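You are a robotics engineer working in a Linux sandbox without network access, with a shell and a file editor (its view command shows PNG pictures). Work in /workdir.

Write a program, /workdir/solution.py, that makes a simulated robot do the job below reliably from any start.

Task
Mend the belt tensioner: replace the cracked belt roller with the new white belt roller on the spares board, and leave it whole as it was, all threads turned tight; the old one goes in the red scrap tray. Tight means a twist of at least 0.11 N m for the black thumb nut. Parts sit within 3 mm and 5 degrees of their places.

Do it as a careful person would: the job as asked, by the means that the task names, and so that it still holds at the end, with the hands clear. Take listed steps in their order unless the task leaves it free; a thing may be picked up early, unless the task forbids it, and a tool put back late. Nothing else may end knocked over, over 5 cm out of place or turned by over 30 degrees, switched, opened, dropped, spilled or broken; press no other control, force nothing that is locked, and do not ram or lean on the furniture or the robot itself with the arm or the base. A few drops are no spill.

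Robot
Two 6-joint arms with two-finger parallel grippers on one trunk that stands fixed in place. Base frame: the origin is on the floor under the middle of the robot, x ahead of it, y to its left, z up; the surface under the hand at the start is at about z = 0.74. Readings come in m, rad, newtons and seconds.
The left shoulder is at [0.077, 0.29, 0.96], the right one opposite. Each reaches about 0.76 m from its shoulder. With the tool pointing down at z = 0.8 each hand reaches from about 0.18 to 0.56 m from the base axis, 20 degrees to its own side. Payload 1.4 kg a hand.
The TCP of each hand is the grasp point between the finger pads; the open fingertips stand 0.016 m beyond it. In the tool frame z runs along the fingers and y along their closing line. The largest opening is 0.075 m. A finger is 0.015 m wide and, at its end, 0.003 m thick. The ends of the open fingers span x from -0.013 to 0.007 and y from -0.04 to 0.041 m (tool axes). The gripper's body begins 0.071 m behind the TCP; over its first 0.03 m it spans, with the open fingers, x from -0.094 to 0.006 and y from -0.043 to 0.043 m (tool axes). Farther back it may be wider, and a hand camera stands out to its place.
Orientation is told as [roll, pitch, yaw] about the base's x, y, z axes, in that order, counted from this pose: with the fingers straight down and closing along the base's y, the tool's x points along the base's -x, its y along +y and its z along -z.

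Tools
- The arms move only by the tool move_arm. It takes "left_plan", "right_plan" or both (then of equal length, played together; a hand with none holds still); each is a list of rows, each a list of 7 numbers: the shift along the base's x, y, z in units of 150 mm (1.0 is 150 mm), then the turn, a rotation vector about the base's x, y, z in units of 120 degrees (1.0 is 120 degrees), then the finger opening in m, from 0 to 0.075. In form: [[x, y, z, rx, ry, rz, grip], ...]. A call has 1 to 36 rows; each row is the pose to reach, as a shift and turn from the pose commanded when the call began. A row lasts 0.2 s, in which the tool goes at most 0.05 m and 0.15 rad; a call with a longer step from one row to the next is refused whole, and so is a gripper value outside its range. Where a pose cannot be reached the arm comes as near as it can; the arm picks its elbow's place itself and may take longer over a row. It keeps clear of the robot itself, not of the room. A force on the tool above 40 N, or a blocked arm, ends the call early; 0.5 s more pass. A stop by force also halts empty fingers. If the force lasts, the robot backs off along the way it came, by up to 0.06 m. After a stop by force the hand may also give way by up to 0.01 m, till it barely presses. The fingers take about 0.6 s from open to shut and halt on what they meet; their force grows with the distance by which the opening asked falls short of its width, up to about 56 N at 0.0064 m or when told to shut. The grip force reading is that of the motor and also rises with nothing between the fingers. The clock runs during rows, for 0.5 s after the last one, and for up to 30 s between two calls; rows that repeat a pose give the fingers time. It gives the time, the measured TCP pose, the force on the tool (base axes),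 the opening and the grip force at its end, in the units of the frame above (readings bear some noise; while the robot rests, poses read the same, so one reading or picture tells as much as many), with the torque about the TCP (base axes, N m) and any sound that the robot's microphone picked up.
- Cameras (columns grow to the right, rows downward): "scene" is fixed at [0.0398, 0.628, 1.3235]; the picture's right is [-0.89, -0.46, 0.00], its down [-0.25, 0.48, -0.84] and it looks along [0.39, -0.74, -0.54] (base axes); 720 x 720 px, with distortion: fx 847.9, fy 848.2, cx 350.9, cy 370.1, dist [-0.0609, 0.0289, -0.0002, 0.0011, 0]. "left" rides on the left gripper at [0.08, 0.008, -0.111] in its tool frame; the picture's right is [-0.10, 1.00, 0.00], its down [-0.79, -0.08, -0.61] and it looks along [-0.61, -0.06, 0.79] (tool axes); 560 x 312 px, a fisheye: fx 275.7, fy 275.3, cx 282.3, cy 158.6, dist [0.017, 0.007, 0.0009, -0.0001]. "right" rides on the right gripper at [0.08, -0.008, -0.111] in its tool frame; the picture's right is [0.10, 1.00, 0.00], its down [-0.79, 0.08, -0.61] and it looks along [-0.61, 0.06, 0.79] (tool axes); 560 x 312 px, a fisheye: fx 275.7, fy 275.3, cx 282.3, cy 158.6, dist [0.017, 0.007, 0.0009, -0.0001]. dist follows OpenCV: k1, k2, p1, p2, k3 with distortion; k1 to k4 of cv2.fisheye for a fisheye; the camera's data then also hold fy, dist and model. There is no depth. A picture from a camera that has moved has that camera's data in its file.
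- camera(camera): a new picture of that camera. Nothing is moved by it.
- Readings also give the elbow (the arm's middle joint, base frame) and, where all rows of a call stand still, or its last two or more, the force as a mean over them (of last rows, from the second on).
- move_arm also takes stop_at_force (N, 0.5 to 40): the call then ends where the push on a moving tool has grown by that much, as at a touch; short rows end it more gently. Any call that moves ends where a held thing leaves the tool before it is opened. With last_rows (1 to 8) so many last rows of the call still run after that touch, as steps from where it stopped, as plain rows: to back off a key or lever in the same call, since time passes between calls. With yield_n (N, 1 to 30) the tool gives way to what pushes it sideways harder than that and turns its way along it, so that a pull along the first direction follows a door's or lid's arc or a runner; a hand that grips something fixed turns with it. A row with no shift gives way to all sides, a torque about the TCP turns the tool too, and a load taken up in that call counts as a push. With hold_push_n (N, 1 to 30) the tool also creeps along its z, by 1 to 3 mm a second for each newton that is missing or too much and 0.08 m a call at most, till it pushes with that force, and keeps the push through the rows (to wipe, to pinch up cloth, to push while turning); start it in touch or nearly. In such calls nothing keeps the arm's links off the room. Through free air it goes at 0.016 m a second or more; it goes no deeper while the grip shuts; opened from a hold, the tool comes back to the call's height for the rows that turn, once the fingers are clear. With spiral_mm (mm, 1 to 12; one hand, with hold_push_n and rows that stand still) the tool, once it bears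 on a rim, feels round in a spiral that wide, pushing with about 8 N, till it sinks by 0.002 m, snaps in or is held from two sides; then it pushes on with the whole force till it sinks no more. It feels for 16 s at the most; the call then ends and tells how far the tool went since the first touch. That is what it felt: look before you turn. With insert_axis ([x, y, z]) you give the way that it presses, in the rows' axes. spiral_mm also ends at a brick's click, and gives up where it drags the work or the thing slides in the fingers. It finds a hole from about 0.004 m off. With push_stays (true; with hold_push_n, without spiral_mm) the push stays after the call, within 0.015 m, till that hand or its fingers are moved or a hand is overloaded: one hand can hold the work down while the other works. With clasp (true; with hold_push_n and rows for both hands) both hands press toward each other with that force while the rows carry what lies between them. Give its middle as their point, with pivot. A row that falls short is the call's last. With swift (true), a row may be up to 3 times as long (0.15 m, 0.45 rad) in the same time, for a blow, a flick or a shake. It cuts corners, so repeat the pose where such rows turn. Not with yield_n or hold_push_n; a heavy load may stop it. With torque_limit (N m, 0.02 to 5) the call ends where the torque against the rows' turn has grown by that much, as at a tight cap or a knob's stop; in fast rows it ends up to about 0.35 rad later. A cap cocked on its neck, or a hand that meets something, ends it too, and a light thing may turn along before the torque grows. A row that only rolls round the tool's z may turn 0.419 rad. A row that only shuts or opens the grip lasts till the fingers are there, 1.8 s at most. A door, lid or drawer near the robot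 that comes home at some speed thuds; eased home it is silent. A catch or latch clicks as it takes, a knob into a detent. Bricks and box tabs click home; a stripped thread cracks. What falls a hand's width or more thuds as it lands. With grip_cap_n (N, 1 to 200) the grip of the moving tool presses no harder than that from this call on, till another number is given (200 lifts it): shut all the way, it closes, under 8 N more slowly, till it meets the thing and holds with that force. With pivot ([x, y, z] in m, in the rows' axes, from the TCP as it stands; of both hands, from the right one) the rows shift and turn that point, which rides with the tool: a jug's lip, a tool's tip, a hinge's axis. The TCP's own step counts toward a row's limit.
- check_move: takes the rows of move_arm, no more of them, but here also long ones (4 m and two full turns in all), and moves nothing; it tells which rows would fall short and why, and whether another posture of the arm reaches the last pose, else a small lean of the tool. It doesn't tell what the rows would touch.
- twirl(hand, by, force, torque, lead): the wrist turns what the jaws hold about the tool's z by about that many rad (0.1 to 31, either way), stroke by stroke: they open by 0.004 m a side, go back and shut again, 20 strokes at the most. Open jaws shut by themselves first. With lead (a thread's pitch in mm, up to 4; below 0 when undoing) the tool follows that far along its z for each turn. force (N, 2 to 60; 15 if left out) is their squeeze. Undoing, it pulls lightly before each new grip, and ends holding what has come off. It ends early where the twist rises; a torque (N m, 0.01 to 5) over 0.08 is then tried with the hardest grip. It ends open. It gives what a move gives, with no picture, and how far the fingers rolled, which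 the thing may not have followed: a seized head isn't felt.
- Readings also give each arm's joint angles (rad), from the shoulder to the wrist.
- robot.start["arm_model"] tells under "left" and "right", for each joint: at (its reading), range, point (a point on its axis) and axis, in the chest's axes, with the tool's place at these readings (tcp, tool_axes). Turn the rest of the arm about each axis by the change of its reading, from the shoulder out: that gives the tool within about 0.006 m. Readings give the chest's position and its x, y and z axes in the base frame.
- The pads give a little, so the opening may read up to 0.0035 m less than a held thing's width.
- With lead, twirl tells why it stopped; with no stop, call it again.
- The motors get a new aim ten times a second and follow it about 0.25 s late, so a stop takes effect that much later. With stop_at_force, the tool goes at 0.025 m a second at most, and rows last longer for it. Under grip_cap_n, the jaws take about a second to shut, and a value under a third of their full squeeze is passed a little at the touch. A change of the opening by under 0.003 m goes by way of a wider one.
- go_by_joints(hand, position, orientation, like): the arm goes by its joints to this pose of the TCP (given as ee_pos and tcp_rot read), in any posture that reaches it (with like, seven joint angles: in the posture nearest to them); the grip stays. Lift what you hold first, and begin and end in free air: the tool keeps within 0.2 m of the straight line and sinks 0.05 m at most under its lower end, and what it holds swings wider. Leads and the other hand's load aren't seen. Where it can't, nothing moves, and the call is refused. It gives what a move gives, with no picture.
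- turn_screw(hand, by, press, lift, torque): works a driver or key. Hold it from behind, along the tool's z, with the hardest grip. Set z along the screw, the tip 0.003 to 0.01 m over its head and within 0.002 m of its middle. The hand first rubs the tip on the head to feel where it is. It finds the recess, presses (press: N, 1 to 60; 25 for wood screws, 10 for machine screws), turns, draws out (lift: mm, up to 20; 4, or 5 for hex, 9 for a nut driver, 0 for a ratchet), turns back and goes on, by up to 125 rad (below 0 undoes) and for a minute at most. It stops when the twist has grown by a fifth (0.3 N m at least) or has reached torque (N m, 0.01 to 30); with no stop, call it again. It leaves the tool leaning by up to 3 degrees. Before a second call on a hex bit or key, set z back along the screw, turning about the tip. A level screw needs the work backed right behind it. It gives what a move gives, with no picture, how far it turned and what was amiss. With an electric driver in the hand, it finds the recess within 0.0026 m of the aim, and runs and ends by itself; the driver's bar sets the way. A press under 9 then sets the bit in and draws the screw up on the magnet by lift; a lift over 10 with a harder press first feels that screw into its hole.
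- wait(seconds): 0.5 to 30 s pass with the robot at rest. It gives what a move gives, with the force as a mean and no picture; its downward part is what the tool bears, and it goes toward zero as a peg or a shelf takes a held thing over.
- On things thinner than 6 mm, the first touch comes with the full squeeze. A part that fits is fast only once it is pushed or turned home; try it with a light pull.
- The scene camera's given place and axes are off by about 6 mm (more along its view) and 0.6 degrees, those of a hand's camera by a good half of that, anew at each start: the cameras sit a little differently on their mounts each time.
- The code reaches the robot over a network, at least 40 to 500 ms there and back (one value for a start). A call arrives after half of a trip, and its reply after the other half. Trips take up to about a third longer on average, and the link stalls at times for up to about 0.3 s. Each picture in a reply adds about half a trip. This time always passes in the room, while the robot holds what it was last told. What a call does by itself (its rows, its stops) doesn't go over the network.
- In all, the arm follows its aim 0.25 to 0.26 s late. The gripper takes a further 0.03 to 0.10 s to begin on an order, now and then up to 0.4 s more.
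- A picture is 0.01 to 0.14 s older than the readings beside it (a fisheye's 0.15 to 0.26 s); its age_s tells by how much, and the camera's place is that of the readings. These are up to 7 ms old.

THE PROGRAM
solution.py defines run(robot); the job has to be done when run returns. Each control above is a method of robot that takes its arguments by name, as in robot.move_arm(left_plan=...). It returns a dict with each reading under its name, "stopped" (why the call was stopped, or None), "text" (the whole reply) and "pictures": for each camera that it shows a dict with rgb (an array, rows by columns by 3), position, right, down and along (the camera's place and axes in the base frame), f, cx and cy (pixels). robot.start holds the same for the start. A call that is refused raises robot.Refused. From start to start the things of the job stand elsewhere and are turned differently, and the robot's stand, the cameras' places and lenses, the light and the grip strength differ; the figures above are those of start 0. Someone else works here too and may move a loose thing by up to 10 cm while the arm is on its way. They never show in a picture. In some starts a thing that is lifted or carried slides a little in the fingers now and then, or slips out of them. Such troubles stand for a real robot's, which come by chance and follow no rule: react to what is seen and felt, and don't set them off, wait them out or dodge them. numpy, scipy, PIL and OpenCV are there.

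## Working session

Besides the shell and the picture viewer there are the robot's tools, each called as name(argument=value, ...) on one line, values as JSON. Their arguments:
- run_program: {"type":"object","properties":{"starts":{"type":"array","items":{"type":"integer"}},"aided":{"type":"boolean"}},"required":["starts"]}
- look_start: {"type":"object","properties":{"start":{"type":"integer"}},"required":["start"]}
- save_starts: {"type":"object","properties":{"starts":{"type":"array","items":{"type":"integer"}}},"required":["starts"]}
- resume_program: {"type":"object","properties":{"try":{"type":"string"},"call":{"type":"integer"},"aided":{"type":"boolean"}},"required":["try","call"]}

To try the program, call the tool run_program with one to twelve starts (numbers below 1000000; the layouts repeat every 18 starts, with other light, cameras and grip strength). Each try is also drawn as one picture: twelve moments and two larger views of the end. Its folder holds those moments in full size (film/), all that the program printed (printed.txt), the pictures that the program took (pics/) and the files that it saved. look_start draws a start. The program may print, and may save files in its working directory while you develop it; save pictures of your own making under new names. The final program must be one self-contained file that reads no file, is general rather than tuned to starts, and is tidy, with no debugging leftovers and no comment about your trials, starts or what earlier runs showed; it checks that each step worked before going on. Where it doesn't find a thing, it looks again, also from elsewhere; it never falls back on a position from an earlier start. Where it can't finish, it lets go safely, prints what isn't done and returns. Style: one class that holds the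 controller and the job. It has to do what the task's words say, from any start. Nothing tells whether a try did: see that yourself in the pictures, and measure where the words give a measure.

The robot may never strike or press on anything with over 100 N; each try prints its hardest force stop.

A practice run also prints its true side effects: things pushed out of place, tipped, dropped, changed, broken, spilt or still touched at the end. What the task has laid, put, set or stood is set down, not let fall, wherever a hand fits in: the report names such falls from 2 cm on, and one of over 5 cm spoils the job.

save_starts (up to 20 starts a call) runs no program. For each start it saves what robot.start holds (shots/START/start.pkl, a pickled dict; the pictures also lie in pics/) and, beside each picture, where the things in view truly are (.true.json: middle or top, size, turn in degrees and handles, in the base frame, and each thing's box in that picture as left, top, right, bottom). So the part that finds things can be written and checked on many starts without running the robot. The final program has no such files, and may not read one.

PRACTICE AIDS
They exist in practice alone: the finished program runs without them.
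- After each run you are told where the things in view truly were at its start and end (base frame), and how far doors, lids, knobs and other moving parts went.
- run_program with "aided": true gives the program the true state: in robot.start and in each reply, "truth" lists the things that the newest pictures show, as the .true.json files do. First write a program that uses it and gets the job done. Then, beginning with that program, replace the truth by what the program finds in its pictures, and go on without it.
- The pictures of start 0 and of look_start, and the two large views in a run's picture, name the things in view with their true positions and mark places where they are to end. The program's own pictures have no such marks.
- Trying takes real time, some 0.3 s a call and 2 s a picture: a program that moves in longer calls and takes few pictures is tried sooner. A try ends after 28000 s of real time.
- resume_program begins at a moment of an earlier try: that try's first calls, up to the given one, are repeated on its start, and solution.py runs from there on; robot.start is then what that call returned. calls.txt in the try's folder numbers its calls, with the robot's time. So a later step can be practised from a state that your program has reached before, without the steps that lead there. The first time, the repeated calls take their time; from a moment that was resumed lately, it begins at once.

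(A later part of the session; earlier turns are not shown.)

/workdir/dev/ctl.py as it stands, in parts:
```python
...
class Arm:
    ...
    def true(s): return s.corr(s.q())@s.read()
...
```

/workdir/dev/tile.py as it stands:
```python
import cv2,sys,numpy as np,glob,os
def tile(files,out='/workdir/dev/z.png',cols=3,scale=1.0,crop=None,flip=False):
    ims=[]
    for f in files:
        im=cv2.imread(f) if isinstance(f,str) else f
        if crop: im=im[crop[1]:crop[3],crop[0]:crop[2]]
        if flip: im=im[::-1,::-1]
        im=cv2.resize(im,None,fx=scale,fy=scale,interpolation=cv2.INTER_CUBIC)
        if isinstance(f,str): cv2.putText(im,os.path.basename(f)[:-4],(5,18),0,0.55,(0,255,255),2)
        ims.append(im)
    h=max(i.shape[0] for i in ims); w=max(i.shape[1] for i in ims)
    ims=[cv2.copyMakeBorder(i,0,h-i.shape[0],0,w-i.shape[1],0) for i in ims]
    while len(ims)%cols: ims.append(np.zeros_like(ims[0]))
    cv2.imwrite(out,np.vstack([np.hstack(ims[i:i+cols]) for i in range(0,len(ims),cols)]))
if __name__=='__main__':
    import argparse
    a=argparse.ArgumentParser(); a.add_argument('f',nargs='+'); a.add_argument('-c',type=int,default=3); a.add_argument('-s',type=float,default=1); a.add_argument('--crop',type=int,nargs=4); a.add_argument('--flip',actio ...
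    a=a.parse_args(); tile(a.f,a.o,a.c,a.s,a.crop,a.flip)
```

```bash
cd /workdir; cat dev/ctl.py; cat dev/t2.py
```

```text
import sys,pickle,os; sys.path.insert(0,'/workdir/dev')
from vis import *
from fing3 import finger_model
from cal3 import chain,delta,J as JI
from cal1 import coarse
from basic import rpy,truth
np.set_printoptions(linewidth=200,suppress=True)
LOG=[]; OUT=open('log.txt','a')
def log(*a): print(*a,file=OUT,flush=True)
def save(): pickle.dump(LOG,open('log.pkl','wb'))
def roller(x,z,cue=None,w=.3): return [disc(x,0,.018,z,z+.0025,None),disc(x,0,.015,z+.0025,z+.0175),disc(x,0,.018,z+.0175,z+.02,cue,w,bottom=False)]
def nut(x,z,w=1): return [disc(x,0,.0128,z+.0047,z+.016,'dark',.7*w),disc(x,0,.005,z+.0163,z+.0163,'brass',w)]
def tens(rol=True,nutz=.064,nw=1):
    S=[Solid(0,0,.08,.05,.005,0,.0117,'grey',.4,bottom=False,step=.005),Solid(0,0,.075,.02,.001,.012,.034),Solid(0,0,.0619,.0219,.008,.0338,.04,'orange',1.)]
    S+=[disc(0,y,.004,.0406,.0406,'screw',1.) for y in(-.012,.012)]
    S+=roller(-.038,.043,'bright')+nut(-.038,.064)
    S+=roller(.038,.043) if rol else [disc(.038,0,.005,.04,.064),disc(.038,0,.003,.064,.073)]
    if nutz: S+=nut(.038,nutz,nw)
    return S
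def finger_pts(w):
    return [np.array([[.007,s*w/2,.016],[.007,s*(w/2+.004),.014],[-.006,s*w/2,.016],[-.012,s*w/2,.009],[-.06,s*w/2,-.065],[.007,s*(w/2+.025),-.05],[.007,s*(w/2+.027),-.07],[.007,s*w/2,-.07]]) for s in(-1,1)]
SC=np.array([1e3]*3+[57.3]*3)
class Arm:
    def __init__(s,robot,name,W):
        s.r=robot; s.n=name; s.last=robot.start; s.W=W
        s.am=robot.start['arm_model'][name] if 'arm_model' in robot.start else None
        s.cmd=s.read(); s.g=.075; s.base=np.array([0.06,0.3 if name=='left' else -0.3])
        s.x=np.zeros(18); s.P=np.diag(np.r_[[.035]*6,[.015]*6,[.002]*3,[.005]*3]**2); s.qref=s.q(); s.lastlook=s.read(); s.M=np.eye(4)
    def calib(s,pic):
        v=View(pic); v.pose=inv(s.read())@v.pose; s.nom=v.pose
        s.M,m=fit(v,finger_model(s.n),np.eye(4),np.zeros(3),np.array([.003]*3+[.004]*3),(12,8,5,3,2.5))
        log(s.n,'mount',(delta(s.M,np.eye(4),np.zeros(3))*SC).round(1),m['good'])
    def q(s): return np.array(s.last[s.n+'_joint angles'])[JI]
    def read(s): return frame(rpy(s.last[s.n+'_tcp_rot']),s.last[s.n+'_ee_pos'])
    def width(s): return s.last[s.n+'_gripper_width']
    def corr(s,q,x=None):
        x=s.x if x is None else x
        F=chain(s.am,q+x[:6]+x[6:12]*(q-s.qref))[0]
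        return moved(F,x[12:],F[:3,3])@inv(chain(s.am,q)[0])
    def true(s): return s.corr(s.q())@s.read()
    def ik(s,T,q):
        for _ in range(12):
            F,ax=chain(s.am,q); p=F[:3,3]; Jm=np.array([np.r_[np.cross(a,p-c),a] for a,c in ax]).T
            e=delta(T,F,np.zeros(3)); q=q+np.clip(Jm.T@np.linalg.solve(Jm@Jm.T+1e-5*np.eye(6),e),-.5,.5)
        return q
    def to_read(s,T):
        R=T; q=s.q()
        for _ in range(3): q=s.ik(R,q); R=inv(s.corr(q))@T
        return R
    def view(s,tag=None):
        r=s.r.camera(camera=s.n); v=View(r['pictures'][s.n]); tool=s.read()
        e=dict(tag=tag,cam=s.n,pic=r['pictures'][s.n],read={k:x for k,x in s.last.items() if k not in('pictures','text')},truth=r.get('truth'),M=s.M); LOG.append(e)
        v.incam=inv(s.M)@inv(tool)@v.pose; v.pose=s.true()@v.incam; e['pose']=v.pose; e['tool']=s.true(); v.truth=r.get('truth')
        m=np.zeros((v.h,v.w),np.uint8)
        for P in finger_pts(s.width()): cv2.fillConvexPoly(m,cv2.convexHull(np.round(v.pix(apply(inv(v.incam),P))).astype(np.int32)),1)
        m[235:,100:460]=1; v.mask=cv2.dilate(m,np.ones((7,7),np.uint8))>0
        return v
    def look(s,S,tag=None,first=False,extra=None):
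        v=s.view(tag); ab=np.array([.038,0,.07]); T=s.W; mask=v.mask
        if extra is not None: mask=mask|extra(v)
        if first: T=coarse(v,S,T,mask)
        T,m=fit(v,S,T,ab,np.array([.02]*3+[.1]*3),(8,8,5,3,2.5,2.5),mask=mask)
        LOG[-1]['T']=T
        d=delta(T,s.W,ab); log(s.n,'look',tag,'innov',(d*SC).round(1),'good %.2f'%m['good'],len(m['P']))
        if m['good']<.6: return v
        mv=delta(s.read(),s.lastlook,np.zeros(3)); k=min(1,np.linalg.norm(mv[:3])/.1+np.linalg.norm(mv[3:])/1.); s.lastlook=s.read()
        s.P[12:,12:]+=np.diag(np.r_[[.0005**2+k*.0015**2]*3,[.001**2+k*.003**2]*3])
        q=s.q(); seen=inv(s.corr(q))@T; x0=s.x.copy()
        for _ in range(2):
            h=lambda x:delta(s.corr(q,x)@seen,s.W,ab); r=h(s.x)
            H=np.stack([(h(s.x+1e-5*e)-r)/1e-5 for e in np.eye(18)],1); N=np.linalg.inv(m['H'])*2
            K=s.P@H.T@np.linalg.inv(H@s.P@H.T+N); s.x=x0-K@(r+H@(x0-s.x))
        s.P=(np.eye(18)-K@H)@s.P; v.pose=s.true()@v.incam; LOG[-1]['pose']=v.pose; LOG[-1]['tool']=s.true()
        return v
    def rows(s,poses,grips,**kw):
        rows=[[*map(float,np.r_[(T[:3,3]-s.cmd[:3,3])/.15,Rot.from_matrix(T[:3,:3]@s.cmd[:3,:3].T).as_rotvec()/np.radians(120)]),float(g)] for T,g in zip(poses,grips)]
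        s.last=s.r.move_arm(**{s.n+'_plan':rows},**kw); s.cmd=poses[-1]; s.g=grips[-1]; s.show()
        if s.last['stopped']: log('   STOPPED',s.last['stopped']); s.cmd=s.read()
        extra=[l for l in s.last['text'].split('\n') if not l.startswith(('left','right','chest','time'))]
        if extra: log('   TEXT',extra)
    def show(s):
        l=s.last; log('  ',s.n,'t',l['time_s'],'rel',(apply(inv(s.W),s.true()[:3,3])*1e3).round(1),'lag',(delta(s.read(),s.cmd,np.zeros(3))*SC).round(1),'F',l[s.n+'_contact_force'],l[s.n+'_torque'],'w',s.width(),l[s.n+'_grasp_force'])
    def line(s,T,step=.03,rstep=.12):
        d=delta(T,s.cmd,np.zeros(3)); n=int(max(1,np.ceil(np.linalg.norm(d[:3])/step),np.ceil(np.linalg.norm(d[3:])/rstep)))
        return [moved(s.cmd,d*k/n,s.cmd[:3,3]) for k in range(1,n+1)]
    def go(s,T,g=None,step=.03,hold=1,**kw):
        P=s.line(s.to_read(T),step); P+=[P[-1]]*hold
        s.rows(P,[s.g if g is None else g]*len(P),**kw)
    def settle(s,T,tol=.0007,n=5,gain=.8):
        for i in range(n):
            d=delta(T,s.true(),np.zeros(3))
            if np.linalg.norm(d[:3])<tol: break
            s.rows([moved(s.cmd,d*np.r_[[gain]*3,[.5]*3],s.cmd[:3,3])],[s.g])
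    def grip(s,g,**kw): s.rows([s.cmd],[g],**kw)
    def pose(s,p,tilt,dyaw=0,G=(-.003,0,.006),yaw=None):
        yaw=(np.arctan2(p[1]-s.base[1],p[0]-s.base[0]) if yaw is None else yaw)+np.radians(dyaw)
        R=rpy([0,-np.radians(tilt),yaw]); return frame(R,np.array(p)-R@G)
def setup(robot):
    t=truth(robot.start,'tensioner base'); W=frame(turn([0,0,np.radians(t['yaw'])]),[*t['centre'][:2],.74])
    L,R=Arm(robot,'left',W),Arm(robot,'right',W)
    for A in(L,R): A.calib(robot.start['pictures'][A.n])
    return L,R,W
def tell(v,W):
    for t in v.truth:
        if t['name'] in('black thumb nut','tensioner base','cracked belt roller','white belt roller') and 'centre' in t:
            p=apply(inv(W),t['centre'])
            if p[0]>-.02 or abs(p[1])>.02: log('      ',t['name'],(p*1e3).round(0),t['yaw'],t['tilt'])
class Counted:
    def __init__(s,r,n=0): s._r=r; s.n=n; s.start=r.start; s.Refused=r.Refused
    def __getattr__(s,k):
        f=getattr(s._r,k)
        def g(*a,**kw): s.n+=1; return f(*a,**kw)
        return g
def checkpoint(robot,arms,name):
    pickle.dump((robot.n,[{k:v for k,v in A.__dict__.items() if k!='r'} for A in arms]),open(f'ck_{name}.pkl','wb')); log('CHECKPOINT',name,robot.n)
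def restore(robot,path):
    n,D=pickle.load(open(path,'rb')); robot=Counted(robot,n); arms=[]
    for d in D:
        A=Arm.__new__(Arm); A.__dict__.update(d); A.r=robot; arms.append(A)
    return robot,arms[0],arms[1],arms[0].W
def true_in(v,W,name):
    return sorted([(apply(inv(W),t['centre']),t['yaw'],t['tilt']) for t in v.truth if t['name']==name and 'centre' in t],key=lambda p:-p[0][0])[0]
import sys,json,pickle,time; sys.path.insert(0,'/workdir/dev')
from job import *
from tile import tile
np.set_printoptions(suppress=True,linewidth=200)
def rpy(r): return Rotation.from_euler('xyz',r).as_matrix()@FINGERS_DOWN
def draw(view,thing,pose,im=None,scale=2):
    if im is None: im=cv2.resize(np.ascontiguousarray(view.rgb.astype(np.uint8)[:,:,::-1]),None,fx=scale,fy=scale,interpolation=cv2.INTER_CUBIC)
    e,uv,n=edges_in_view(view,partial(solid_edges,thing.solids),pose)
    for p in uv: cv2.circle(im,tuple(np.round(((p+.5)*scale-.5)*16).astype(int)),14,(0,255,0),-1,cv2.LINE_AA,4)
    return im
if __name__=='__main__':
  for s in range(int(sys.argv[1]),int(sys.argv[2])):
    st=pickle.load(open(f'/workdir/shots/{s}/start.pkl','rb'))
    TT=sum([json.load(open(f'/workdir/shots/{s}/pics/000_{c}.true.json'))['things'] for c in('scene','left','right')],[])
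    g=lambda n:[t for t in TT if t['name']==n and 'centre' in t]
    for n,side in(('left',1),('right',-1)):
        t0=time.time(); v=make_view(st['pictures'][n]); tool=frame(rpy(st[n+'_tcp_rot']),st[n+'_ee_pos']); v.pose=inv(tool)@v.pose
        E=finger_edges(side); f=fit(v,lambda eye:E,np.eye(4),np.r_[[.003]*3,[.004]*3],reaches=(12,8,5,3,2.5)); v.pose=tool@inv(f.pose)@v.pose
        body=np.array([[x,y,z] for x in(-.094,.008) for y in np.linspace(-.07,.07,5) for z in(-.058,-.1)])
        v=blinded(v,[carry(tool,c) for c in(*finger_corners(.075),body)])
        rgb,shown=mapped(v,v.rgb,.74); v.table=np.median(rgb[shown&(MAP_X>.2)&(MAP_X<.55)&(abs(MAP_Y)<.4)],0)
        out=f'{s} {n[0]} {f.quality:.2f} |'; t=g('tensioner base')[0]; W=frame(turn([0,0,np.radians(t['yaw'])]),[*t['centre'][:2],.74]); ok=False
        for c in candidates(v,TENSIONER,.74):
            r=fit_thing(v,TENSIONER,c,spread_of(.02,.02,.1),12); e=norm(r.pose[:2,3]-W[:2,3]); out+=f' T{"+" if e<.05 else "-"}{r.quality:.2f}/{r.count}'
            if e<.05 and r.quality>.6 and not ok: ok=True; T=r.pose
        if ok:
            v.pose=W@inv(T)@v.pose; v=blinded(v,hulls_of(TENSIONER.solids,W))
            for th,nm in((TRAY,'red scrap tray'),(BOARD,'spares board'),(NEW_ROLLER,'white belt roller')):
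                tr=[t for t in g(nm) if t['centre'][2]<.78]; out+=' |'
                for c in candidates(v,th,.74):
                    r=fit_thing(v,th,c,spread_of(.02,.006,.3 if th is NEW_ROLLER else .02),8); e=norm(r.pose[:2,3]-tr[0]['centre'][:2]) if tr else 9
                    out+=f' {"+%d:"%(e*1e3) if e<.04 else "-"}{r.quality:.2f}/{r.count}'+(f'/{slant(r.pose)/DEG:.0f}' if th is NEW_ROLLER else '')
        print(out)
```

```bash
cd /workdir; cat solution.py; ls runs/012_start0; cat runs/012_start0/log.txt | cut -c1-220 | head -70
```

```text
import sys; sys.path.insert(0,'/workdir/dev')
from ctl import *
K=int(os.getcwd().split('start')[-1])
def run(robot):
    L,R,W=setup(robot); A,B=(R,L) if K in(0,4) else (L,R)
    B.go(frame(rpy([0,0,0]),[.28,.38 if B is L else -.38,1.0]))
    P=lambda z:apply(W,[.038,0,z]); S=tens(); d=np.linalg.norm(P(0)[:2]-A.base); tilt=10 if d<.45 else 25
    D=[]; rng=np.random.default_rng(K)
    def rec(tag): D.append(dict(tag=tag,cmd=A.cmd.copy(),read=A.read(),q=A.q(),F=A.last[A.n+'_contact_force'],T=A.last[A.n+'_torque']))
    try:
      A.go(A.pose(P(.14),tilt,0),hold=2); A.look(S,first=True)
      A.go(A.pose(P(.115),tilt,0),hold=2); A.look(S); rec('start')
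      q0=A.ik(A.cmd,A.q())
      for j in range(6):
        st=[.002,.002,.003,.004,.004,.004][j]
        for k in [1,2,3,4,5,6,5,4,3,2,1,0,-1,-2,-3,-4,-5,-6,-4,-2,0]:
            A.rows([chain(A.am,q0+np.eye(6)[j]*k*st)[0]],[.075]); rec(('stair',j))
      for k in range(36):
        q=q0+rng.normal(size=6)*[.008,.008,.012,.015,.015,.02]
        A.rows([chain(A.am,q)[0]]*(1+k%2*2),[.075]*(1+k%2*2)); rec(('rand',k%2)); A.view(len(D)-1)
        if k%6==0: A.rows([A.cmd]*5,[.075]*5); rec(('rest',0))
    finally: save(); pickle.dump((D,A.am,W),open('D.pkl','wb'))
D.pkl
calls.txt
film
film.png
log.pkl
log.txt
pics
printed.txt
solution.py
left mount [-4.9 -0.3  4.1  0.  -0.  -0. ] 0.9583333333333334
right mount [-6.1  2.6  0.8  0.   0.   0. ] 0.9895833333333334
   left t 2.6 rel [-425.8  -67.8  259.3] lag [ 1.3  0.3 -0.7  0.4 -0.4  0.7] F [-5.4, -1.3, -3.7] [0.07, -0.06, 0.06] w 0.075 0.0
   right t 4.8 rel [ 40.1  -7.8 146.5] lag [-4.3 -0.5  1.1  0.1  0.3 -0.6] F [-3.0, -1.7, 1.2] [0.0, 0.1, -0.04] w 0.0749 0.0
right look None innov [ 6.9 17.4  0.8  2.  -4.5  1.5] good 0.96 186
   right t 6.3 rel [ 39.8  -5.8 120. ] lag [-2.3 -0.2 -0.5  0.3  0.5 -0.2] F [2.6, 1.5, 1.1] [0.01, 0.1, 0.02] w 0.0749 0.0
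right look None innov [ 1.1  0.1 -1.1  0.2 -0.5 -0.3] good 0.95 176
   right t 7.3 rel [ 39.   -6.7 120.3] lag [-2.  -0.2 -1.   0.3  0.5 -0.3] F [-1.6, -1.8, -0.1] [0.0, 0.08, 0.01] w 0.0749 0.0
   right t 8.1 rel [ 39.1  -6.8 120.3] lag [-1.6 -0.9 -1.   0.3  0.5 -0.3] F [-1.0, -1.9, -0.6] [0.01, 0.09, 0.0] w 0.0749 0.1
   right t 8.8 rel [ 37.3  -7.2 120.7] lag [-1.8  0.2 -0.6  0.2  0.5 -0.2] F [0.4, 0.2, 0.9] [0.03, 0.07, -0.04] w 0.0749 0.0
   right t 9.6 rel [ 36.5  -7.7 120.3] lag [-1.9  0.3 -1.   0.2  0.5 -0.3] F [0.7, -1.2, 0.0] [0.01, 0.1, -0.03] w 0.0749 0.1
   right t 10.4 rel [ 36.1  -8.  120.5] lag [-1.8  0.1 -0.8  0.3  0.4 -0.2] F [-1.6, -2.3, -0.6] [-0.01, 0.07, -0.01] w 0.0749 0.1
   right t 11.2 rel [ 35.2  -8.2 120.9] lag [-1.6  0.3 -0.4  0.2  0.4 -0.2] F [-3.2, -3.7, -1.1] [0.06, 0.02, 0.05] w 0.0749 0.0
   right t 12.0 rel [ 35.2  -8.3 121.1] lag [-2.2  1.  -0.2  0.2  0.4 -0.1] F [3.1, 1.7, -0.5] [0.04, 0.06, 0.04] w 0.0749 0.1
   right t 12.8 rel [ 36.8  -7.7 120.6] lag [-1.9  0.  -0.7  0.2  0.4 -0.2] F [-2.2, -0.7, 0.0] [-0.01, 0.07, -0.01] w 0.0749 0.0
   right t 13.5 rel [ 37.6  -8.3 120.1] lag [-2.8 -0.1 -1.2  0.1  0.5 -0.2] F [4.8, 3.2, 0.4] [0.03, 0.14, -0.03] w 0.0749 0.0
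   right t 14.3 rel [ 37.8  -8.1 120.1] lag [-3.1  0.3 -1.2  0.1  0.5 -0.1] F [1.6, 1.2, 0.1] [0.03, 0.05, -0.03] w 0.0749 0.1
   right t 15.1 rel [ 38.7  -7.4 120. ] lag [-2.7  0.1 -1.3  0.2  0.4 -0.2] F [1.9, 2.2, -1.0] [0.01, 0.07, -0.05] w 0.0749 0.0
   right t 15.9 rel [ 38.8  -7.4 120. ] lag [-3.2  0.6 -1.3  0.2  0.4 -0.1] F [1.2, 0.8, -1.0] [0.01, 0.09, 0.04] w 0.0749 0.1
   right t 16.7 rel [ 39.8  -6.9 120.2] lag [-3.   0.4 -1.1  0.1  0.5 -0.1] F [1.1, 2.8, -1.4] [0.04, 0.1, 0.01] w 0.0749 0.1
   right t 17.4 rel [ 40.8  -6.3 120.1] lag [-2.8  0.  -1.2  0.2  0.4 -0.1] F [1.4, 1.6, -0.5] [0.04, 0.08, -0.03] w 0.0749 0.0
   right t 18.3 rel [ 40.2  -5.  120.9] lag [-2.   1.4 -0.4  0.3  0.3  0. ] F [-5.4, -4.0, -0.9] [0.07, -0.02, -0.01] w 0.0749 0.0
   right t 19.1 rel [ 40.1  -2.6 122.2] lag [-0.2  2.5  1.   0.4  0.  -0.1] F [-4.5, -1.9, -0.2] [0.1, 0.03, -0.04] w 0.0749 0.1
   right t 19.9 rel [ 40.9  -2.2 122.3] lag [-0.2  2.3  1.1  0.4  0.  -0.1] F [-4.2, -2.5, 0.3] [0.1, 0.01, 0.0] w 0.0749 0.1
   right t 20.7 rel [ 42.7  -3.4 121.2] lag [-1.5  1.1 -0.1  0.3  0.3 -0.1] F [2.7, 2.7, 0.9] [0.05, 0.06, -0.01] w 0.0749 0.1
   right t 21.4 rel [ 41.5  -4.1 121.3] lag [-1.4  0.9 -0.   0.3  0.3 -0.1] F [0.3, 0.9, 0.4] [0.07, 0.07, 0.01] w 0.0749 0.0
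   right t 22.2 rel [ 40.9  -4.4 121.1] lag [-0.9  0.1 -0.2  0.3  0.3 -0.2] F [-1.6, -1.2, -0.6] [0.09, 0.0, -0.03] w 0.0749 0.0
   right t 23.0 rel [ 39.8  -4.9 121.1] lag [-0.6 -0.2 -0.2  0.3  0.3 -0.3] F [-0.1, -1.9, -0.6] [0.1, 0.04, -0.02] w 0.0749 0.1
   right t 23.8 rel [ 39.9  -4.9 121.1] lag [-0.4 -0.1  0.6  0.3  0.2 -0.3] F [-1.4, -2.1, -0.3] [0.07, 0.05, 0.0] w 0.0749 0.0
   right t 24.6 rel [ 39.7  -5.1 121. ] lag [-0.5  0.2  1.2  0.4  0.1 -0.2] F [1.9, -0.3, 1.4] [0.04, 0.05, -0.01] w 0.0749 0.1
   right t 25.4 rel [ 39.6  -5.2 120.9] lag [-0.4  0.4  1.9  0.4  0.1 -0.2] F [0.6, 0.1, 0.9] [0.04, 0.06, 0.0] w 0.0749 0.1
   right t 26.1 rel [ 40.3  -6.5 119.6] lag [-1.5 -0.3  1.4  0.3  0.1 -0.3] F [1.6, 0.1, 2.5] [0.03, 0.09, -0.03] w 0.0749 0.1
   right t 26.9 rel [ 40.1  -6.8 118.5] lag [-1.6  0.   0.9  0.3  0.2 -0.1] F [-4.0, -3.3, 1.0] [0.05, 0.05, -0.06] w 0.0749 0.1
   right t 27.7 rel [ 40.   -6.8 118.4] lag [-1.4  0.2  1.6  0.4  0.1 -0.1] F [-3.4, -3.3, 0.0] [0.07, 0.03, -0.05] w 0.0749 0.1
   right t 28.5 rel [ 40.   -6.8 118.4] lag [-1.6  0.1  0.8  0.3  0.2 -0.1] F [-4.2, -4.4, 0.5] [0.06, 0.07, -0.03] w 0.0749 0.2
   right t 29.3 rel [ 39.1  -5.5 119. ] lag [-0.6  1.   0.8  0.4  0.1 -0.1] F [-6.0, -4.0, -0.6] [0.1, 0.05, -0.04] w 0.0749 0.1
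   right t 30.1 rel [ 39.4  -5.2 119.2] lag [-0.4  0.6  0.2  0.3  0.2 -0.2] F [-3.0, -2.6, -0.5] [0.08, 0.01, -0.08] w 0.0749 0.0
   right t 30.9 rel [ 39.2  -5.3 119.2] lag [-0.7  0.8 -0.6  0.3  0.3 -0.1] F [-4.5, -3.3, 0.6] [0.06, 0.0, -0.04] w 0.0749 0.0
   right t 31.6 rel [ 39.   -4.5 120.5] lag [-0.1  0.8 -0.   0.2  0.2 -0.1] F [-1.6, -1.4, -0.1] [0.1, 0.02, 0.0] w 0.0749 0.0
   right t 32.4 rel [ 38.8  -4.6 120.7] lag [-0.4  0.9 -0.6  0.1  0.3 -0.1] F [2.4, 1.1, -0.5] [0.08, -0.01, -0.01] w 0.0749 0.0
   right t 33.2 rel [ 38.2  -4.4 121.1] lag [-0.5  1.4 -0.9  0.1  0.3 -0.1] F [-2.4, -1.8, -0.9] [0.09, -0.02, 0.01] w 0.0749 0.0
   right t 34.0 rel [ 40.8  -5.7 120.5] lag [-1.6 -1.4 -2.3  0.   0.6 -0.3] F [6.4, 5.0, -0.1] [0.0, 0.05, 0.0] w 0.0749 0.1
   right t 34.8 rel [ 40.   -5.6 121.2] lag [-1.7 -0.7 -2.4  0.   0.6 -0.2] F [2.0, 0.6, -3.4] [0.01, 0.0, -0.03] w 0.0749 0.1
   right t 35.5 rel [ 39.3  -4.5 122.5] lag [-0.8 -0.  -1.8  0.1  0.5 -0.2] F [-0.4, -0.4, -3.8] [0.02, -0.05, 0.0] w 0.0749 0.1
   right t 36.3 rel [ 39.3  -4.4 122.6] lag [-0.9 -0.1 -2.5  0.   0.6 -0.2] F [1.1, 0.1, -3.4] [0.07, -0.02, 0.03] w 0.0749 0.1
   right t 37.1 rel [ 39.2  -3.3 123.3] lag [ 0.1 -0.1 -2.5  0.1  0.5 -0.3] F [0.1, 0.4, -3.4] [0.04, -0.03, -0.02] w 0.0749 0.1
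   right t 37.9 rel [ 40.1  -3.9 123. ] lag [-0.1 -0.7 -1.3  0.1  0.5 -0.4] F [4.7, 6.0, -0.7] [-0.01, 0.04, -0.04] w 0.0749 0.1
   right t 38.7 rel [ 40.5  -5.4 122. ] lag [-1.2 -1.1 -0.8  0.1  0.5 -0.3] F [4.3, 4.4, 0.1] [0.0, 0.07, -0.03] w 0.0749 0.0
   right t 39.4 rel [ 39.9  -4.8 122.1] lag [-0.4 -0.2  0.8  0.2  0.2 -0.3] F [-4.8, -3.5, -1.3] [0.07, 0.02, -0.08] w 0.0749 0.0
   right t 40.2 rel [ 40.4  -5.3 121.6] lag [-0.1 -0.2  1.1  0.2  0.2 -0.3] F [2.3, 2.7, 0.9] [0.04, 0.02, -0.04] w 0.0749 0.1
   right t 41.0 rel [ 40.7  -7.1 120.6] lag [-1.1 -0.1  0.7  0.2  0.2 -0.3] F [3.9, 2.7, 0.5] [-0.02, 0.05, -0.07] w 0.0749 0.1
   right t 41.8 rel [ 41.4  -9.  118.9] lag [-2.1 -0.4 -0.3  0.1  0.4 -0.1] F [4.7, 2.8, 0.7] [0.01, 0.1, -0.01] w 0.0749 0.2
   right t 42.6 rel [ 42.   -7.4 118.9] lag [ 0.5 -0.2  0.5  0.4  0.1 -0.5] F [-3.5, -1.2, -0.2] [0.01, 0.01, -0.01] w 0.0749 0.0
   right t 43.4 rel [ 41.6  -7.8 117.9] lag [ 0.8  0.7  0.3  0.4  0.1 -0.3] F [-7.0, -3.2, -0.5] [0.07, 0.05, -0.03] w 0.0749 0.1
   right t 44.1 rel [ 41.4  -8.  118. ] lag [ 1.4  1.4  1.1  0.5 -0.  -0.2] F [-4.1, -2.8, -0.8] [0.1, -0.02, -0.05] w 0.0749 0.2
   right t 44.9 rel [ 41.3  -7.9 118.1] lag [ 0.6  1.   0.5  0.4  0.1 -0.2] F [-3.8, -2.9, -0.2] [0.06, 0.04, -0.03] w 0.0749 0.0
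   right t 45.7 rel [ 41.5  -7.  118.9] lag [ 0.8  0.3  0.5  0.3  0.2 -0.3] F [-5.8, -3.0, 0.0] [0.07, -0.04, -0.05] w 0.0749 0.1
   right t 46.5 rel [ 41.2  -7.1 119.1] lag [-0.2 -0.  -0.   0.2  0.2 -0.3] F [-3.0, -1.7, -0.7] [0.06, 0.0, -0.05] w 0.0749 0.1
   right t 47.3 rel [ 40.3  -5.2 120.7] lag [ 0.8  0.5  0.9  0.3  0.1 -0.3] F [-0.7, 0.2, 1.3] [0.03, -0.02, -0.01] w 0.0749 0.1
   right t 48.1 rel [ 39.9  -5.  121.1] lag [ 0.2  0.3  0.6  0.2  0.3 -0.2] F [-3.5, -3.4, -1.8] [0.07, -0.01, -0.01] w 0.0749 0.1
   right t 49.0 rel [ 40.9  -7.  120.3] lag [-2.5 -1.5 -1.1 -0.1  0.5 -0.3] F [2.5, 1.7, -1.8] [0.01, 0.06, -0.02] w 0.0749 0.1
   right t 49.8 rel [ 39.   -3.  123.3] lag [ 0.4  0.3  1.3  0.3  0.2 -0.2] F [-4.9, -3.3, -1.1] [0.02, -0.01, 0.01] w 0.0749 0.1
   right t 50.6 rel [ 38.9  -2.9 123.3] lag [-0.3 -0.1  0.6  0.2  0.3 -0.2] F [-3.6, -3.2, -0.6] [0.02, -0.02, 0.01] w 0.0749 0.2
   right t 51.4 rel [ 38.9  -3.6 123.3] lag [-1.8 -0.8 -0.2 -0.   0.5 -0.2] F [4.1, 4.2, -0.3] [0.0, 0.08, -0.06] w 0.0749 0.1
   right t 52.2 rel [ 38.8  -2.3 123.7] lag [-1.3 -1.2 -0.6  0.   0.4 -0.3] F [-4.6, -2.8, -1.3] [-0.04, 0.07, -0.02] w 0.0749 0.0
   right t 53.0 rel [ 37.3   0.3 125.7] lag [ 0.3  0.   0.8  0.2  0.1 -0.3] F [-5.5, -3.9, 0.1] [0.02, -0.05, -0.01] w 0.0749 0.0
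   right t 53.8 rel [ 36.1   2.  126.7] lag [ 1.2  1.   1.2  0.2  0.1 -0.3] F [-2.8, -2.3, -0.9] [0.07, 0.0, 0.0] w 0.0749 0.1
   right t 54.5 rel [ 37.9  -1.1 124.3] lag [-0.2 -0.1  0.1  0.1  0.3 -0.1] F [4.5, 2.4, 0.6] [0.0, 0.1, 0.0] w 0.0749 0.1
   right t 55.3 rel [ 39.9  -2.4 123. ] lag [ 0.3 -1.1  0.3  0.2  0.4 -0.3] F [4.9, 3.2, -0.2] [-0.02, 0.04, 0.0] w 0.0749 0.1
   right t 56.1 rel [ 39.1  -4.7 121.9] lag [-0.5  0.6  0.6  0.1  0.3 -0.1] F [3.8, 2.5, 0.9] [0.03, 0.04, -0.04] w 0.0749 0.0
```

```bash
cd /workdir; cat dev/tile.py; python3 - <<'E'
import json,pickle
st=pickle.load(open('shots/0/start.pkl','rb'))
print([k for k in st])
for c in('scene',):
    for t in json.load(open(f'shots/0/pics/000_{c}.true.json'))['things']: print(t)
import numpy as np
for s in range(18):
    TT=sum([json.load(open(f'shots/{s}/pics/000_{c}.true.json'))['things'] for c in('scene','left','right')],[])
    g=lambda n:[t for t in TT if t['name']==n and 'centre' in t]
    f=lambda n:(g(n)[0]['centre'],g(n)[0]['yaw'],g(n)[0]['tilt']) if g(n) else None
    wr=[t for t in g('white belt roller') if t['centre'][2]<.78]
    print(s,f('tensioner base'),f('red scrap tray'),f('spares board'),wr and (wr[0]['centre'],wr[0]['tilt']))
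E
```

```text
import cv2,sys,numpy as np,glob,os
def tile(files,out='/workdir/dev/z.png',cols=3,scale=1.0,crop=None,flip=False):
    ims=[]
    for f in files:
        im=cv2.imread(f) if isinstance(f,str) else f
        if crop: im=im[crop[1]:crop[3],crop[0]:crop[2]]
        if flip: im=im[::-1,::-1]
        im=cv2.resize(im,None,fx=scale,fy=scale,interpolation=cv2.INTER_CUBIC)
        if isinstance(f,str): cv2.putText(im,os.path.basename(f)[:-4],(5,18),0,0.55,(0,255,255),2)
        ims.append(im)
    h=max(i.shape[0] for i in ims); w=max(i.shape[1] for i in ims)
    ims=[cv2.copyMakeBorder(i,0,h-i.shape[0],0,w-i.shape[1],0) for i in ims]
    while len(ims)%cols: ims.append(np.zeros_like(ims[0]))
    cv2.imwrite(out,np.vstack([np.hstack(ims[i:i+cols]) for i in range(0,len(ims),cols)]))
if __name__=='__main__':
    import argparse
    a=argparse.ArgumentParser(); a.add_argument('f',nargs='+'); a.add_argument('-c',type=int,default=3); a.add_argument('-s',type=float,default=1); a.add_argument('--crop',type=int,nargs=4); a.add_argument('--flip',action='store_true'); a.add_argument('-o',default='/workdir/dev/z.png')
    a=a.parse_args(); tile(a.f,a.o,a.c,a.s,a.crop,a.flip)
['stopped', 'text', 'time_s', 'left_ee_pos', 'left_tcp_rot', 'left_contact_force', 'left_torque', 'left_gripper_width', 'left_grasp_force', 'left_joint angles', 'left_elbow', 'right_ee_pos', 'right_tcp_rot', 'right_contact_force', 'right_torque', 'right_gripper_width', 'right_grasp_force', 'right_joint angles', 'right_elbow', 'chest position', 'chest axes', 'pictures', 'arm_model']
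{'name': 'tensioner base', 'centre': [0.386, -0.038, 0.776], 'size': [0.16, 0.1, 0.073], 'yaw': -85.0, 'tilt': 0, 'foot_top_z': [0.74, 0.813], 'box': [293, 379, 429, 491]}
{'name': 'white belt roller', 'centre': [0.382, 0.0, 0.793], 'size': [0.036, 0.036, 0.02], 'yaw': -85.0, 'tilt': 0, 'foot_top_z': [0.783, 0.803], 'box': [333, 404, 368, 436]}
{'name': 'white belt roller', 'centre': [0.495, -0.037, 0.75], 'size': [0.036, 0.036, 0.02], 'yaw': -144.0, 'tilt': 0, 'foot_top_z': [0.74, 0.76], 'box': [262, 390, 294, 421]}
{'name': 'black thumb nut', 'centre': [0.382, 0.0, 0.812], 'size': [0.026, 0.026, 0.016], 'yaw': -85.0, 'tilt': 0, 'foot_top_z': [0.804, 0.82], 'box': [337, 390, 363, 414]}
{'name': 'black thumb nut', 'centre': [0.389, -0.076, 0.812], 'size': [0.026, 0.026, 0.016], 'yaw': -85.0, 'tilt': 0, 'foot_top_z': [0.804, 0.82], 'box': [365, 353, 389, 376]}
{'name': 'cracked belt roller', 'centre': [0.389, -0.076, 0.793], 'size': [0.036, 0.036, 0.02], 'yaw': -85.0, 'tilt': 0, 'foot_top_z': [0.783, 0.803], 'box': [360, 367, 393, 396]}
{'name': 'red scrap tray', 'top': [0.434, 0.172, 0.744], 'size': [0.12, 0.1], 'yaw': 75.0}
{'name': 'spares board', 'centre': [0.424, -0.258, 0.747], 'size': [0.11, 0.11, 0.015], 'yaw': -105.0, 'tilt': 0, 'foot_top_z': [0.74, 0.755], 'box': [354, 303, 472, 369]}
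{'name': 'red scrap tray', 'centre': [0.434, 0.172, 0.755], 'size': [0.13, 0.11, 0.03], 'yaw': -105.0, 'tilt': 0, 'foot_top_z': [0.74, 0.77], 'box': [126, 465, 306, 612]}
{'name': 'belt tensioner leaflet', 'centre': [0.705, -0.039, 0.873], 'size': [0.42, 0.193, 0.265], 'yaw': -88.0, 'tilt': 0, 'foot_top_z': [0.74, 1.005], 'box': [-23, 107, 271, 489]}
0 ([0.386, -0.038, 0.776], -85.0, 0) ([0.434, 0.172, 0.755], -105.0, 0) ([0.424, -0.258, 0.747], -105.0, 0) ([0.495, -0.037, 0.75], 0)
1 ([0.343, -0.093, 0.776], -80.0, 0) ([0.311, 0.115, 0.755], -79.0, 0) ([0.335, -0.262, 0.747], -90.0, 0) ([0.327, -0.386, 0.75], 0)
2 ([0.484, 0.002, 0.776], -91.0, 0) ([0.356, 0.189, 0.755], -115.0, 0) ([0.404, -0.166, 0.747], -88.0, 0) ([0.351, -0.197, 0.759], 0)
3 ([0.347, 0.003, 0.776], -63.0, 0) ([0.403, 0.227, 0.755], -92.0, 0) ([0.32, -0.191, 0.747], -113.0, 0) ([0.474, -0.005, 0.75], 0)
4 ([0.519, 0.056, 0.776], -104.0, 0) ([0.454, 0.263, 0.755], -114.0, 0) ([0.458, -0.111, 0.747], -88.0, 0) ([0.44, -0.206, 0.75], 0)
5 ([0.46, 0.049, 0.776], -44.0, 0) ([0.471, 0.259, 0.755], -72.0, 0) ([0.482, -0.135, 0.747], -126.0, 0) ([0.485, -0.174, 0.759], 0)
6 ([0.354, -0.097, 0.776], -63.0, 0) ([0.394, 0.118, 0.755], -91.0, 0) ([0.365, -0.293, 0.747], -89.0, 0) ([0.428, -0.302, 0.756], 24)
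7 ([0.387, -0.039, 0.776], -86.0, 0) ([0.403, 0.144, 0.755], -114.0, 0) ([0.342, -0.25, 0.747], -85.0, 0) ([0.323, -0.279, 0.759], 0)
8 ([0.27, 0.06, 0.776], -82.0, 0) ([0.402, 0.257, 0.755], -61.0, 0) ([0.393, -0.154, 0.747], -108.0, 0) ([0.343, -0.147, 0.759], 0)
9 ([0.479, -0.006, 0.776], -81.0, 0) ([0.422, 0.213, 0.755], -58.0, 0) ([0.465, -0.165, 0.747], -90.0, 0) ([0.348, -0.251, 0.75], 0)
10 ([0.47, -0.041, 0.776], -98.0, 0) ([0.423, 0.16, 0.755], -74.0, 0) ([0.453, -0.217, 0.747], -93.0, 0) ([0.413, -0.168, 0.759], 0)
11 ([0.337, 0.055, 0.776], -105.0, 0) ([0.385, 0.244, 0.755], -65.0, 0) ([0.415, -0.164, 0.747], -88.0, 0) ([0.455, 0.102, 0.75], 0)
12 ([0.287, 0.099, 0.776], -74.0, 0) ([0.356, 0.322, 0.755], -70.0, 0) ([0.382, -0.105, 0.747], -108.0, 0) ([0.474, 0.106, 0.75], 0)
13 ([0.328, -0.009, 0.776], -82.0, 0) ([0.448, 0.171, 0.755], 97.0, 0) ([0.366, -0.199, 0.747], -100.0, 0) ([0.46, -0.055, 0.75], 0)
14 ([0.47, 0.055, 0.776], -48.0, 0) ([0.478, 0.268, 0.755], -73.0, 0) ([0.521, -0.113, 0.747], -93.0, 0) ([0.38, -0.1, 0.75], 0)
15 ([0.4, -0.039, 0.776], -80.0, 0) ([0.434, 0.161, 0.755], -70.0, 0) ([0.415, -0.215, 0.747], -90.0, 0) ([0.482, -0.205, 0.755], 19)
16 ([0.389, 0.056, 0.776], -94.0, 0) ([0.455, 0.254, 0.755], -112.0, 0) ([0.504, -0.162, 0.747], -60.0, 0) ([0.483, 0.013, 0.75], 0)
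17 ([0.37, -0.049, 0.776], -105.0, 0) ([0.301, 0.155, 0.755], -112.0, 0) ([0.38, -0.247, 0.747], -94.0, 0) ([0.343, -0.256, 0.759], 0)
```

View /workdir/start0/pics/000_scene.png

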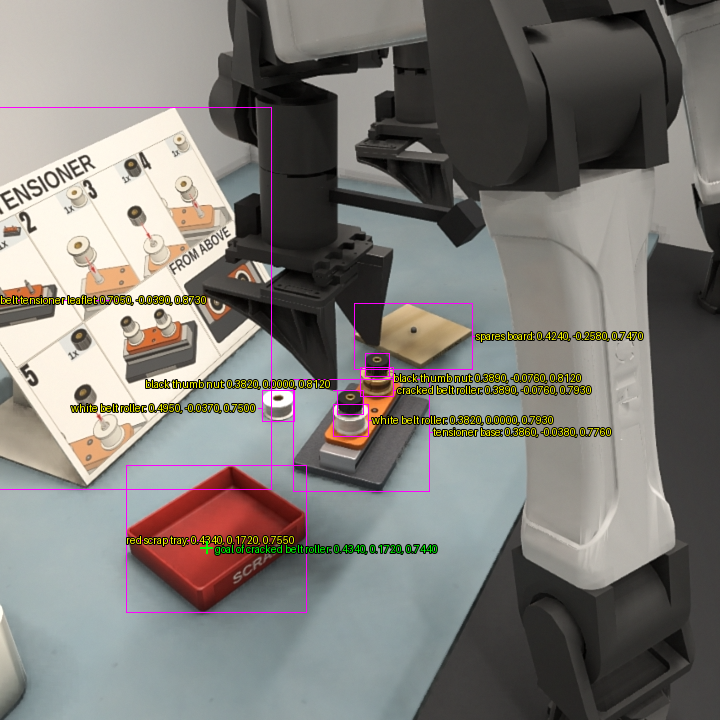

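```bash
cd /workdir; for r in 008_start0 009_start0 010_start0 011_start0; do echo "== $r"; cat runs/$r/solution.py; done
```

```text
== 008_start0
import sys; sys.path.insert(0,'/workdir/dev')
from ctl import *
def run(robot):
    robot=Counted(robot)
    L,R,W=setup(robot); A=R
    L.go(frame(rpy([0,0,0]),[.28,.38,1.0]))
    P=lambda z:apply(W,[.038,0,z]); S=tens(); tilt=10; h=65
    for i,(z,dy) in enumerate([(.15,0),(.11,h),(.11,0),(.11,-h)]):
        A.go(A.pose(P(z),tilt,dy),hold=2); A.look(S,(z,dy),first=i==0)
    z=.0755; turned=0
    try:
      T=A.pose(P(z),tilt,-h); A.go(T,g=.04,step=.01); A.look(S); A.settle(T)
      for k in range(32):
        A.grip(0.0,grip_cap_n=25)
        poses=[A.to_read(A.pose(P(z+.001*a/360),tilt,-h+a)) for a in np.linspace(0,2*h,18)[1:]]
        A.rows(poses,[0]*len(poses)); turned+=2*h-2; z=.0755+turned/360*.001
        if turned>5.5*360:
            z0=A.read()[2,3]; c=A.cmd.copy()
            A.rows([frame(p=[0,0,.006])@c]*2,[0,0]); dz=A.read()[2,3]-z0
            v=A.view(); log('PULL',k,turned/360,round(dz*1e3,1),A.last['right_contact_force'],true_in(v,W,'black thumb nut'),true_in(v,W,'tensioner base'))
            if true_in(v,W,'black thumb nut')[0][2]>z-.0035+.002: break
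            A.rows([c],[0])
        A.grip(.04)
        poses=[A.to_read(A.pose(P(z),tilt,-h+a)) for a in np.linspace(2*h,0,18)[1:]]
        A.rows(poses,[.04]*len(poses))
      checkpoint(robot,(L,R),'off')
      A.go(A.pose(P(.115),tilt,h),step=.01); A.view()
      A.go(A.pose(P(.115),tilt,0)); A.view()
    finally: save()
== 009_start0
import sys; sys.path.insert(0,'/workdir/dev')
from ctl import *
def run(robot):
    robot,L,R,W=restore(robot,'/workdir/runs/008_start0/ck_off.pkl'); A=R
    P=lambda z,d=(0,0):apply(W,[.038+d[0],-.001+d[1],z]); tilt=10; h=65
    def st(tag):
        v=A.view(); log('STATE',tag,[ (np.round(t[0]*1e3,1),t[1],t[2]) for t in (true_in(v,W,'black thumb nut'),true_in(v,W,'tensioner base'))])
    try:
      A.go(A.pose(P(.115),tilt,h),step=.01); st('up')
      T=A.pose(P(.090),tilt,h); A.go(T,step=.01); A.settle(T); st('above')
      A.rows([A.cmd]*10,[0]*10,hold_push_n=3,insert_axis=[0,0,-1]); st('pressed')
      A.cmd=A.read()
      z=apply(inv(W),apply(A.true(),[-.003,0,.006]))[2]; log('z',z)
      turned=0
      for k in range(24):
        if k: A.grip(0.0,grip_cap_n=25)
        poses=[A.to_read(A.pose(P(z-.001-.001*a/360),tilt,h-a)) for a in np.linspace(0,2*h,18)[1:]]
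        A.rows(poses,[0]*len(poses),torque_limit=.15); turned+=2*h-2; z-=.001*(2*h-2)/360
        stop=A.last['stopped'] or 'torque' in A.last['text'].split('chest')[-1]
        if k<4 or k>16 or stop: st(k)
        if stop: log(A.last['text']); break
        A.grip(.04)
        poses=[A.to_read(A.pose(P(z),tilt,h-a)) for a in np.linspace(2*h,0,18)[1:]]
        A.rows(poses,[.04]*len(poses))
        if k==15: checkpoint(robot,(L,R),'near'); log('z',z)
    finally: save()
== 010_start0
import sys; sys.path.insert(0,'/workdir/dev')
from ctl import *
K=int(os.getcwd().split('start')[-1])//18
def run(robot):
    robot=Counted(robot)
    L,R,W=setup(robot); A=R
    L.go(frame(rpy([0,0,0]),[.28,.38,1.0]))
    P=lambda z:apply(W,[.038,0,z]); S=tens(); tilt=10 if K!=5 else 0; h=50
    def st(tag):
        v=A.view(); log('STATE',tag,[ (np.round(t[0]*1e3,1),t[1],t[2]) for t in (true_in(v,W,'black thumb nut'),true_in(v,W,'tensioner base'))])
    for i,(z,dy) in enumerate([(.15,0),(.11,h),(.11,0),(.11,-h)]):
        A.go(A.pose(P(z),tilt,dy),hold=2); A.look(S,(z,dy),first=i==0)
    z=.0755
    def yaw(): return np.degrees(A.last['right_tcp_rot'][2])
    def sweep(a0,a1,step,g=0,**kw):
        n=int(np.ceil(abs(a1-a0)/step)); poses=[A.to_read(A.pose(P(z),tilt,a)) for a in np.linspace(a0,a1,n+1)[1:]]
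        A.rows(poses,[g]*n,**kw); log('   angle',a1,'read yaw',round(yaw(),1),'Tz',A.last['right_torque'][2])
    try:
      T=A.pose(P(z),tilt,-20); A.go(T,g=.04,step=.01); A.look(S); A.settle(T)
      cap=[25,200,25,25,12,25][K]
      A.grip(0.0,grip_cap_n=cap); st('grip'); log('yaw',yaw())
      a=-20
      for k in range(10): sweep(a,a+2,8); a+=2
      st('loosened 20'); sweep(a,50,8); a=50; st('loosened 70')
      if K in(0,1,4):
        sweep(a,4,8); a=4
        for k in range(30):
            sweep(a,a-2,8); a-=2
            if k%4==3: st(k)
      elif K in(2,3):
        for lim in(.08,.15,.25):
            sweep(a,-50,3 if K==2 else 8,torque_limit=lim); st(('lim',lim)); A.rows([A.cmd],[0]); st('after')
            d=delta(A.true(),A.pose(P(z),tilt,0),np.zeros(3)); a=np.degrees(d[5])
            for k in range(6): sweep(a,a+2,8); a+=2
            st('back 12'); sweep(a,50,8); a=50
      else:
        A.last=robot.twirl(hand='right',by=3.0,torque=.15,lead=1.0); log(A.last['text']); st('twirl')
    finally: save()
== 011_start0
import sys; sys.path.insert(0,'/workdir/dev')
from ctl import *
def run(robot):
    robot,L,R,W=restore(robot,'/workdir/runs/008_start0/ck_off.pkl'); A=R
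    P=lambda z,d=(0,0):apply(W,[.038+d[0],-.001+d[1],z]); tilt=10; h=65
    def st(tag,names=('cracked belt roller','tensioner base')):
        v=A.view(tag); log('STATE',tag,[ (np.round(t[0]*1e3,1),t[1],t[2]) for t in (true_in(v,W,n) for n in names)])
    try:
      A.go(A.pose(P(.125),tilt,h),step=.01); A.go(A.pose([.33,-.3,.87],tilt,0))
      A=L; S=tens(nutz=None); tilt=20; dy=35
      for i,(z,d) in enumerate([(.15,dy),(.11,dy-20),(.10,dy)]):
        A.go(A.pose(P(z),tilt,d),hold=2); A.look(S,(z,d),first=i==0)
      G=(0,0,.006); z0=.058
      T=A.pose(P(z0),tilt,dy,G); A.go(T,g=.055,step=.01); A.look(S); A.settle(T)
      A.grip(0.,grip_cap_n=25); st('grip')
      A.go(A.pose(P(z0+.015),tilt,dy,G),step=.005); st('up15')
      A.go(A.pose(P(z0+.045),tilt,dy,G),step=.005); st('up45')
      A.go(A.pose(P(z0+.065),tilt,dy,G),step=.005); st('up65')
      checkpoint(robot,(L,R),'lifted')
      for d in[(0,0),(.0015,0),(0,.0015),(-.003,0)]:
        T=A.pose(P(z0+.036,d),tilt,dy,G); A.go(T,step=.01); A.settle(T); st(('above',d))
        A.go(A.pose(P(z0+.024,d),tilt,dy,G),step=.003); st('stud')
        A.rows([A.cmd]*20,[0]*20,hold_push_n=3,insert_axis=[0,0,-1]); st('pressed'); A.cmd=A.read()
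        if d!=(0,0): A.rows([A.cmd]*3,[0]*3,hold_push_n=5,spiral_mm=3,insert_axis=[0,0,-1]); st('spiral'); A.cmd=A.read()
        A.go(A.pose(P(z0+.045),tilt,dy,G),step=.005)
    finally: save()
```

```bash
cd /workdir; python3 - <<'E'
import pickle
st=pickle.load(open('shots/0/start.pkl','rb'))
print(st['arm_model'].keys()); 
for k,v in st['arm_model']['right'].items(): print(k,v)
print(st['chest axes'],st['chest position'])
E
grep -h -E "STOPPED|TEXT" runs/0*/log.txt | cut -c1-330 | sort | uniq -c | sort -rn | head -20; head -5 runs/011_start0/calls.txt | cut -c1-200
```

```text
dict_keys(['left', 'right'])
at [0.31974, 0.28693, 0.0, 1.54182, 1.30568, 1.56329, 0.30823]
range [[-2.58309, 3.01942], [-1.53589, 2.05949], [0.0, 0.0], [0.03491, 3.05433], [-1.53589, 1.53589], [0.03491, 3.10669], [-2.05949, 2.05949]]
point [[0.06, -0.3, -0.0409], [0.079, -0.2937, 0.0], [0.079, -0.2937, 0.0], [0.1499, -0.2702, 0.2532], [0.3893, -0.1909, 0.2487], [0.4273, -0.1783, 0.175], [0.39, -0.1904, 0.1394]]
axis [[0.0, 0.0, 1.0], [-0.3144, 0.9493, 0.0], [0.0, 0.0, 0.0], [-0.3144, 0.9493, 0.0], [-0.3144, 0.9493, 0.0], [-0.9493, -0.3144, -0.0071], [0.0044, 0.0094, -0.9999]]
slides [False, False, False, False, False, False, False]
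tcp [0.3466, -0.1897, 0.0082]
tool_axes [[-0.9999, -0.0115, -0.0045], [-0.0116, 0.9999, 0.0094], [0.0044, 0.0094, -0.9999]]
[[1.0, 0.0, 0.0], [0.0, 1.0, 0.0], [0.0, 0.0, 1.0]] [-0.0001, 0.0, 0.96]
      2    STOPPED stopped in row 3 (left hand): it sank and bears again, or is held from two sides; the commanded pose is now the measured one
      1    TEXT ['the left tool went since the first touch: [0.0016, -0.0003, -0.008]', 'stopped in row 3 (left hand): it sank and bears again, or is held from two sides; the commanded pose is now the measured one']
      1    TEXT ['the left tool went since the first touch: [0.0007, 0.001, -0.0101]', 'stopped in row 3 (left hand): it sank and bears again, or is held from two sides; the commanded pose is now the measured one']
      1    TEXT ['the left tool went since the first touch: [0.0003, -0.0002, -0.0001]']
      1    TEXT ['stopped in row 9 (right hand): the torque grew by the amount asked; the commanded pose is now the measured one']
      1    TEXT ['stopped in row 8 (right hand): the torque grew by the amount asked; the commanded pose is now the measured one']
      1    TEXT ['stopped in row 26 (right hand): the torque grew by the amount asked; the commanded pose is now the measured one']
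      1    TEXT ['stopped in row 22 (right hand): the torque grew by the amount asked; the commanded pose is now the measured one']
      1    TEXT ['stopped in row 18 (right hand): the torque grew by the amount asked; the commanded pose is now the measured one']
      1    TEXT ['stopped in row 15 (right hand): the torque grew by the amount asked; the commanded pose is now the measured one']
      1    TEXT ['stopped in row 10 (right hand): the torque grew by the amount asked; the commanded pose is now the measured one']
      1    TEXT ['stopped in row 1 (right hand): the held thing left the tool; the commanded pose is now the measured one']
      1    STOPPED stopped in row 9 (right hand): the torque grew by the amount asked; the commanded pose is now the measured one
      1    STOPPED stopped in row 8 (right hand): the torque grew by the amount asked; the commanded pose is now the measured one
      1    STOPPED stopped in row 26 (right hand): the torque grew by the amount asked; the commanded pose is now the measured one
      1    STOPPED stopped in row 22 (right hand): the torque grew by the amount asked; the commanded pose is now the measured one
      1    STOPPED stopped in row 18 (right hand): the torque grew by the amount asked; the commanded pose is now the measured one
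      1    STOPPED stopped in row 15 (right hand): the torque grew by the amount asked; the commanded pose is now the measured one
      1    STOPPED stopped in row 10 (right hand): the torque grew by the amount asked; the commanded pose is now the measured one
      1    STOPPED stopped in row 1 (right hand): the held thing left the tool; the commanded pose is now the measured one
1 2.6 s move_arm
2 4.8 s move_arm
3 4.9 s camera
4 8.1 s move_arm
5 8.1 s camera
```

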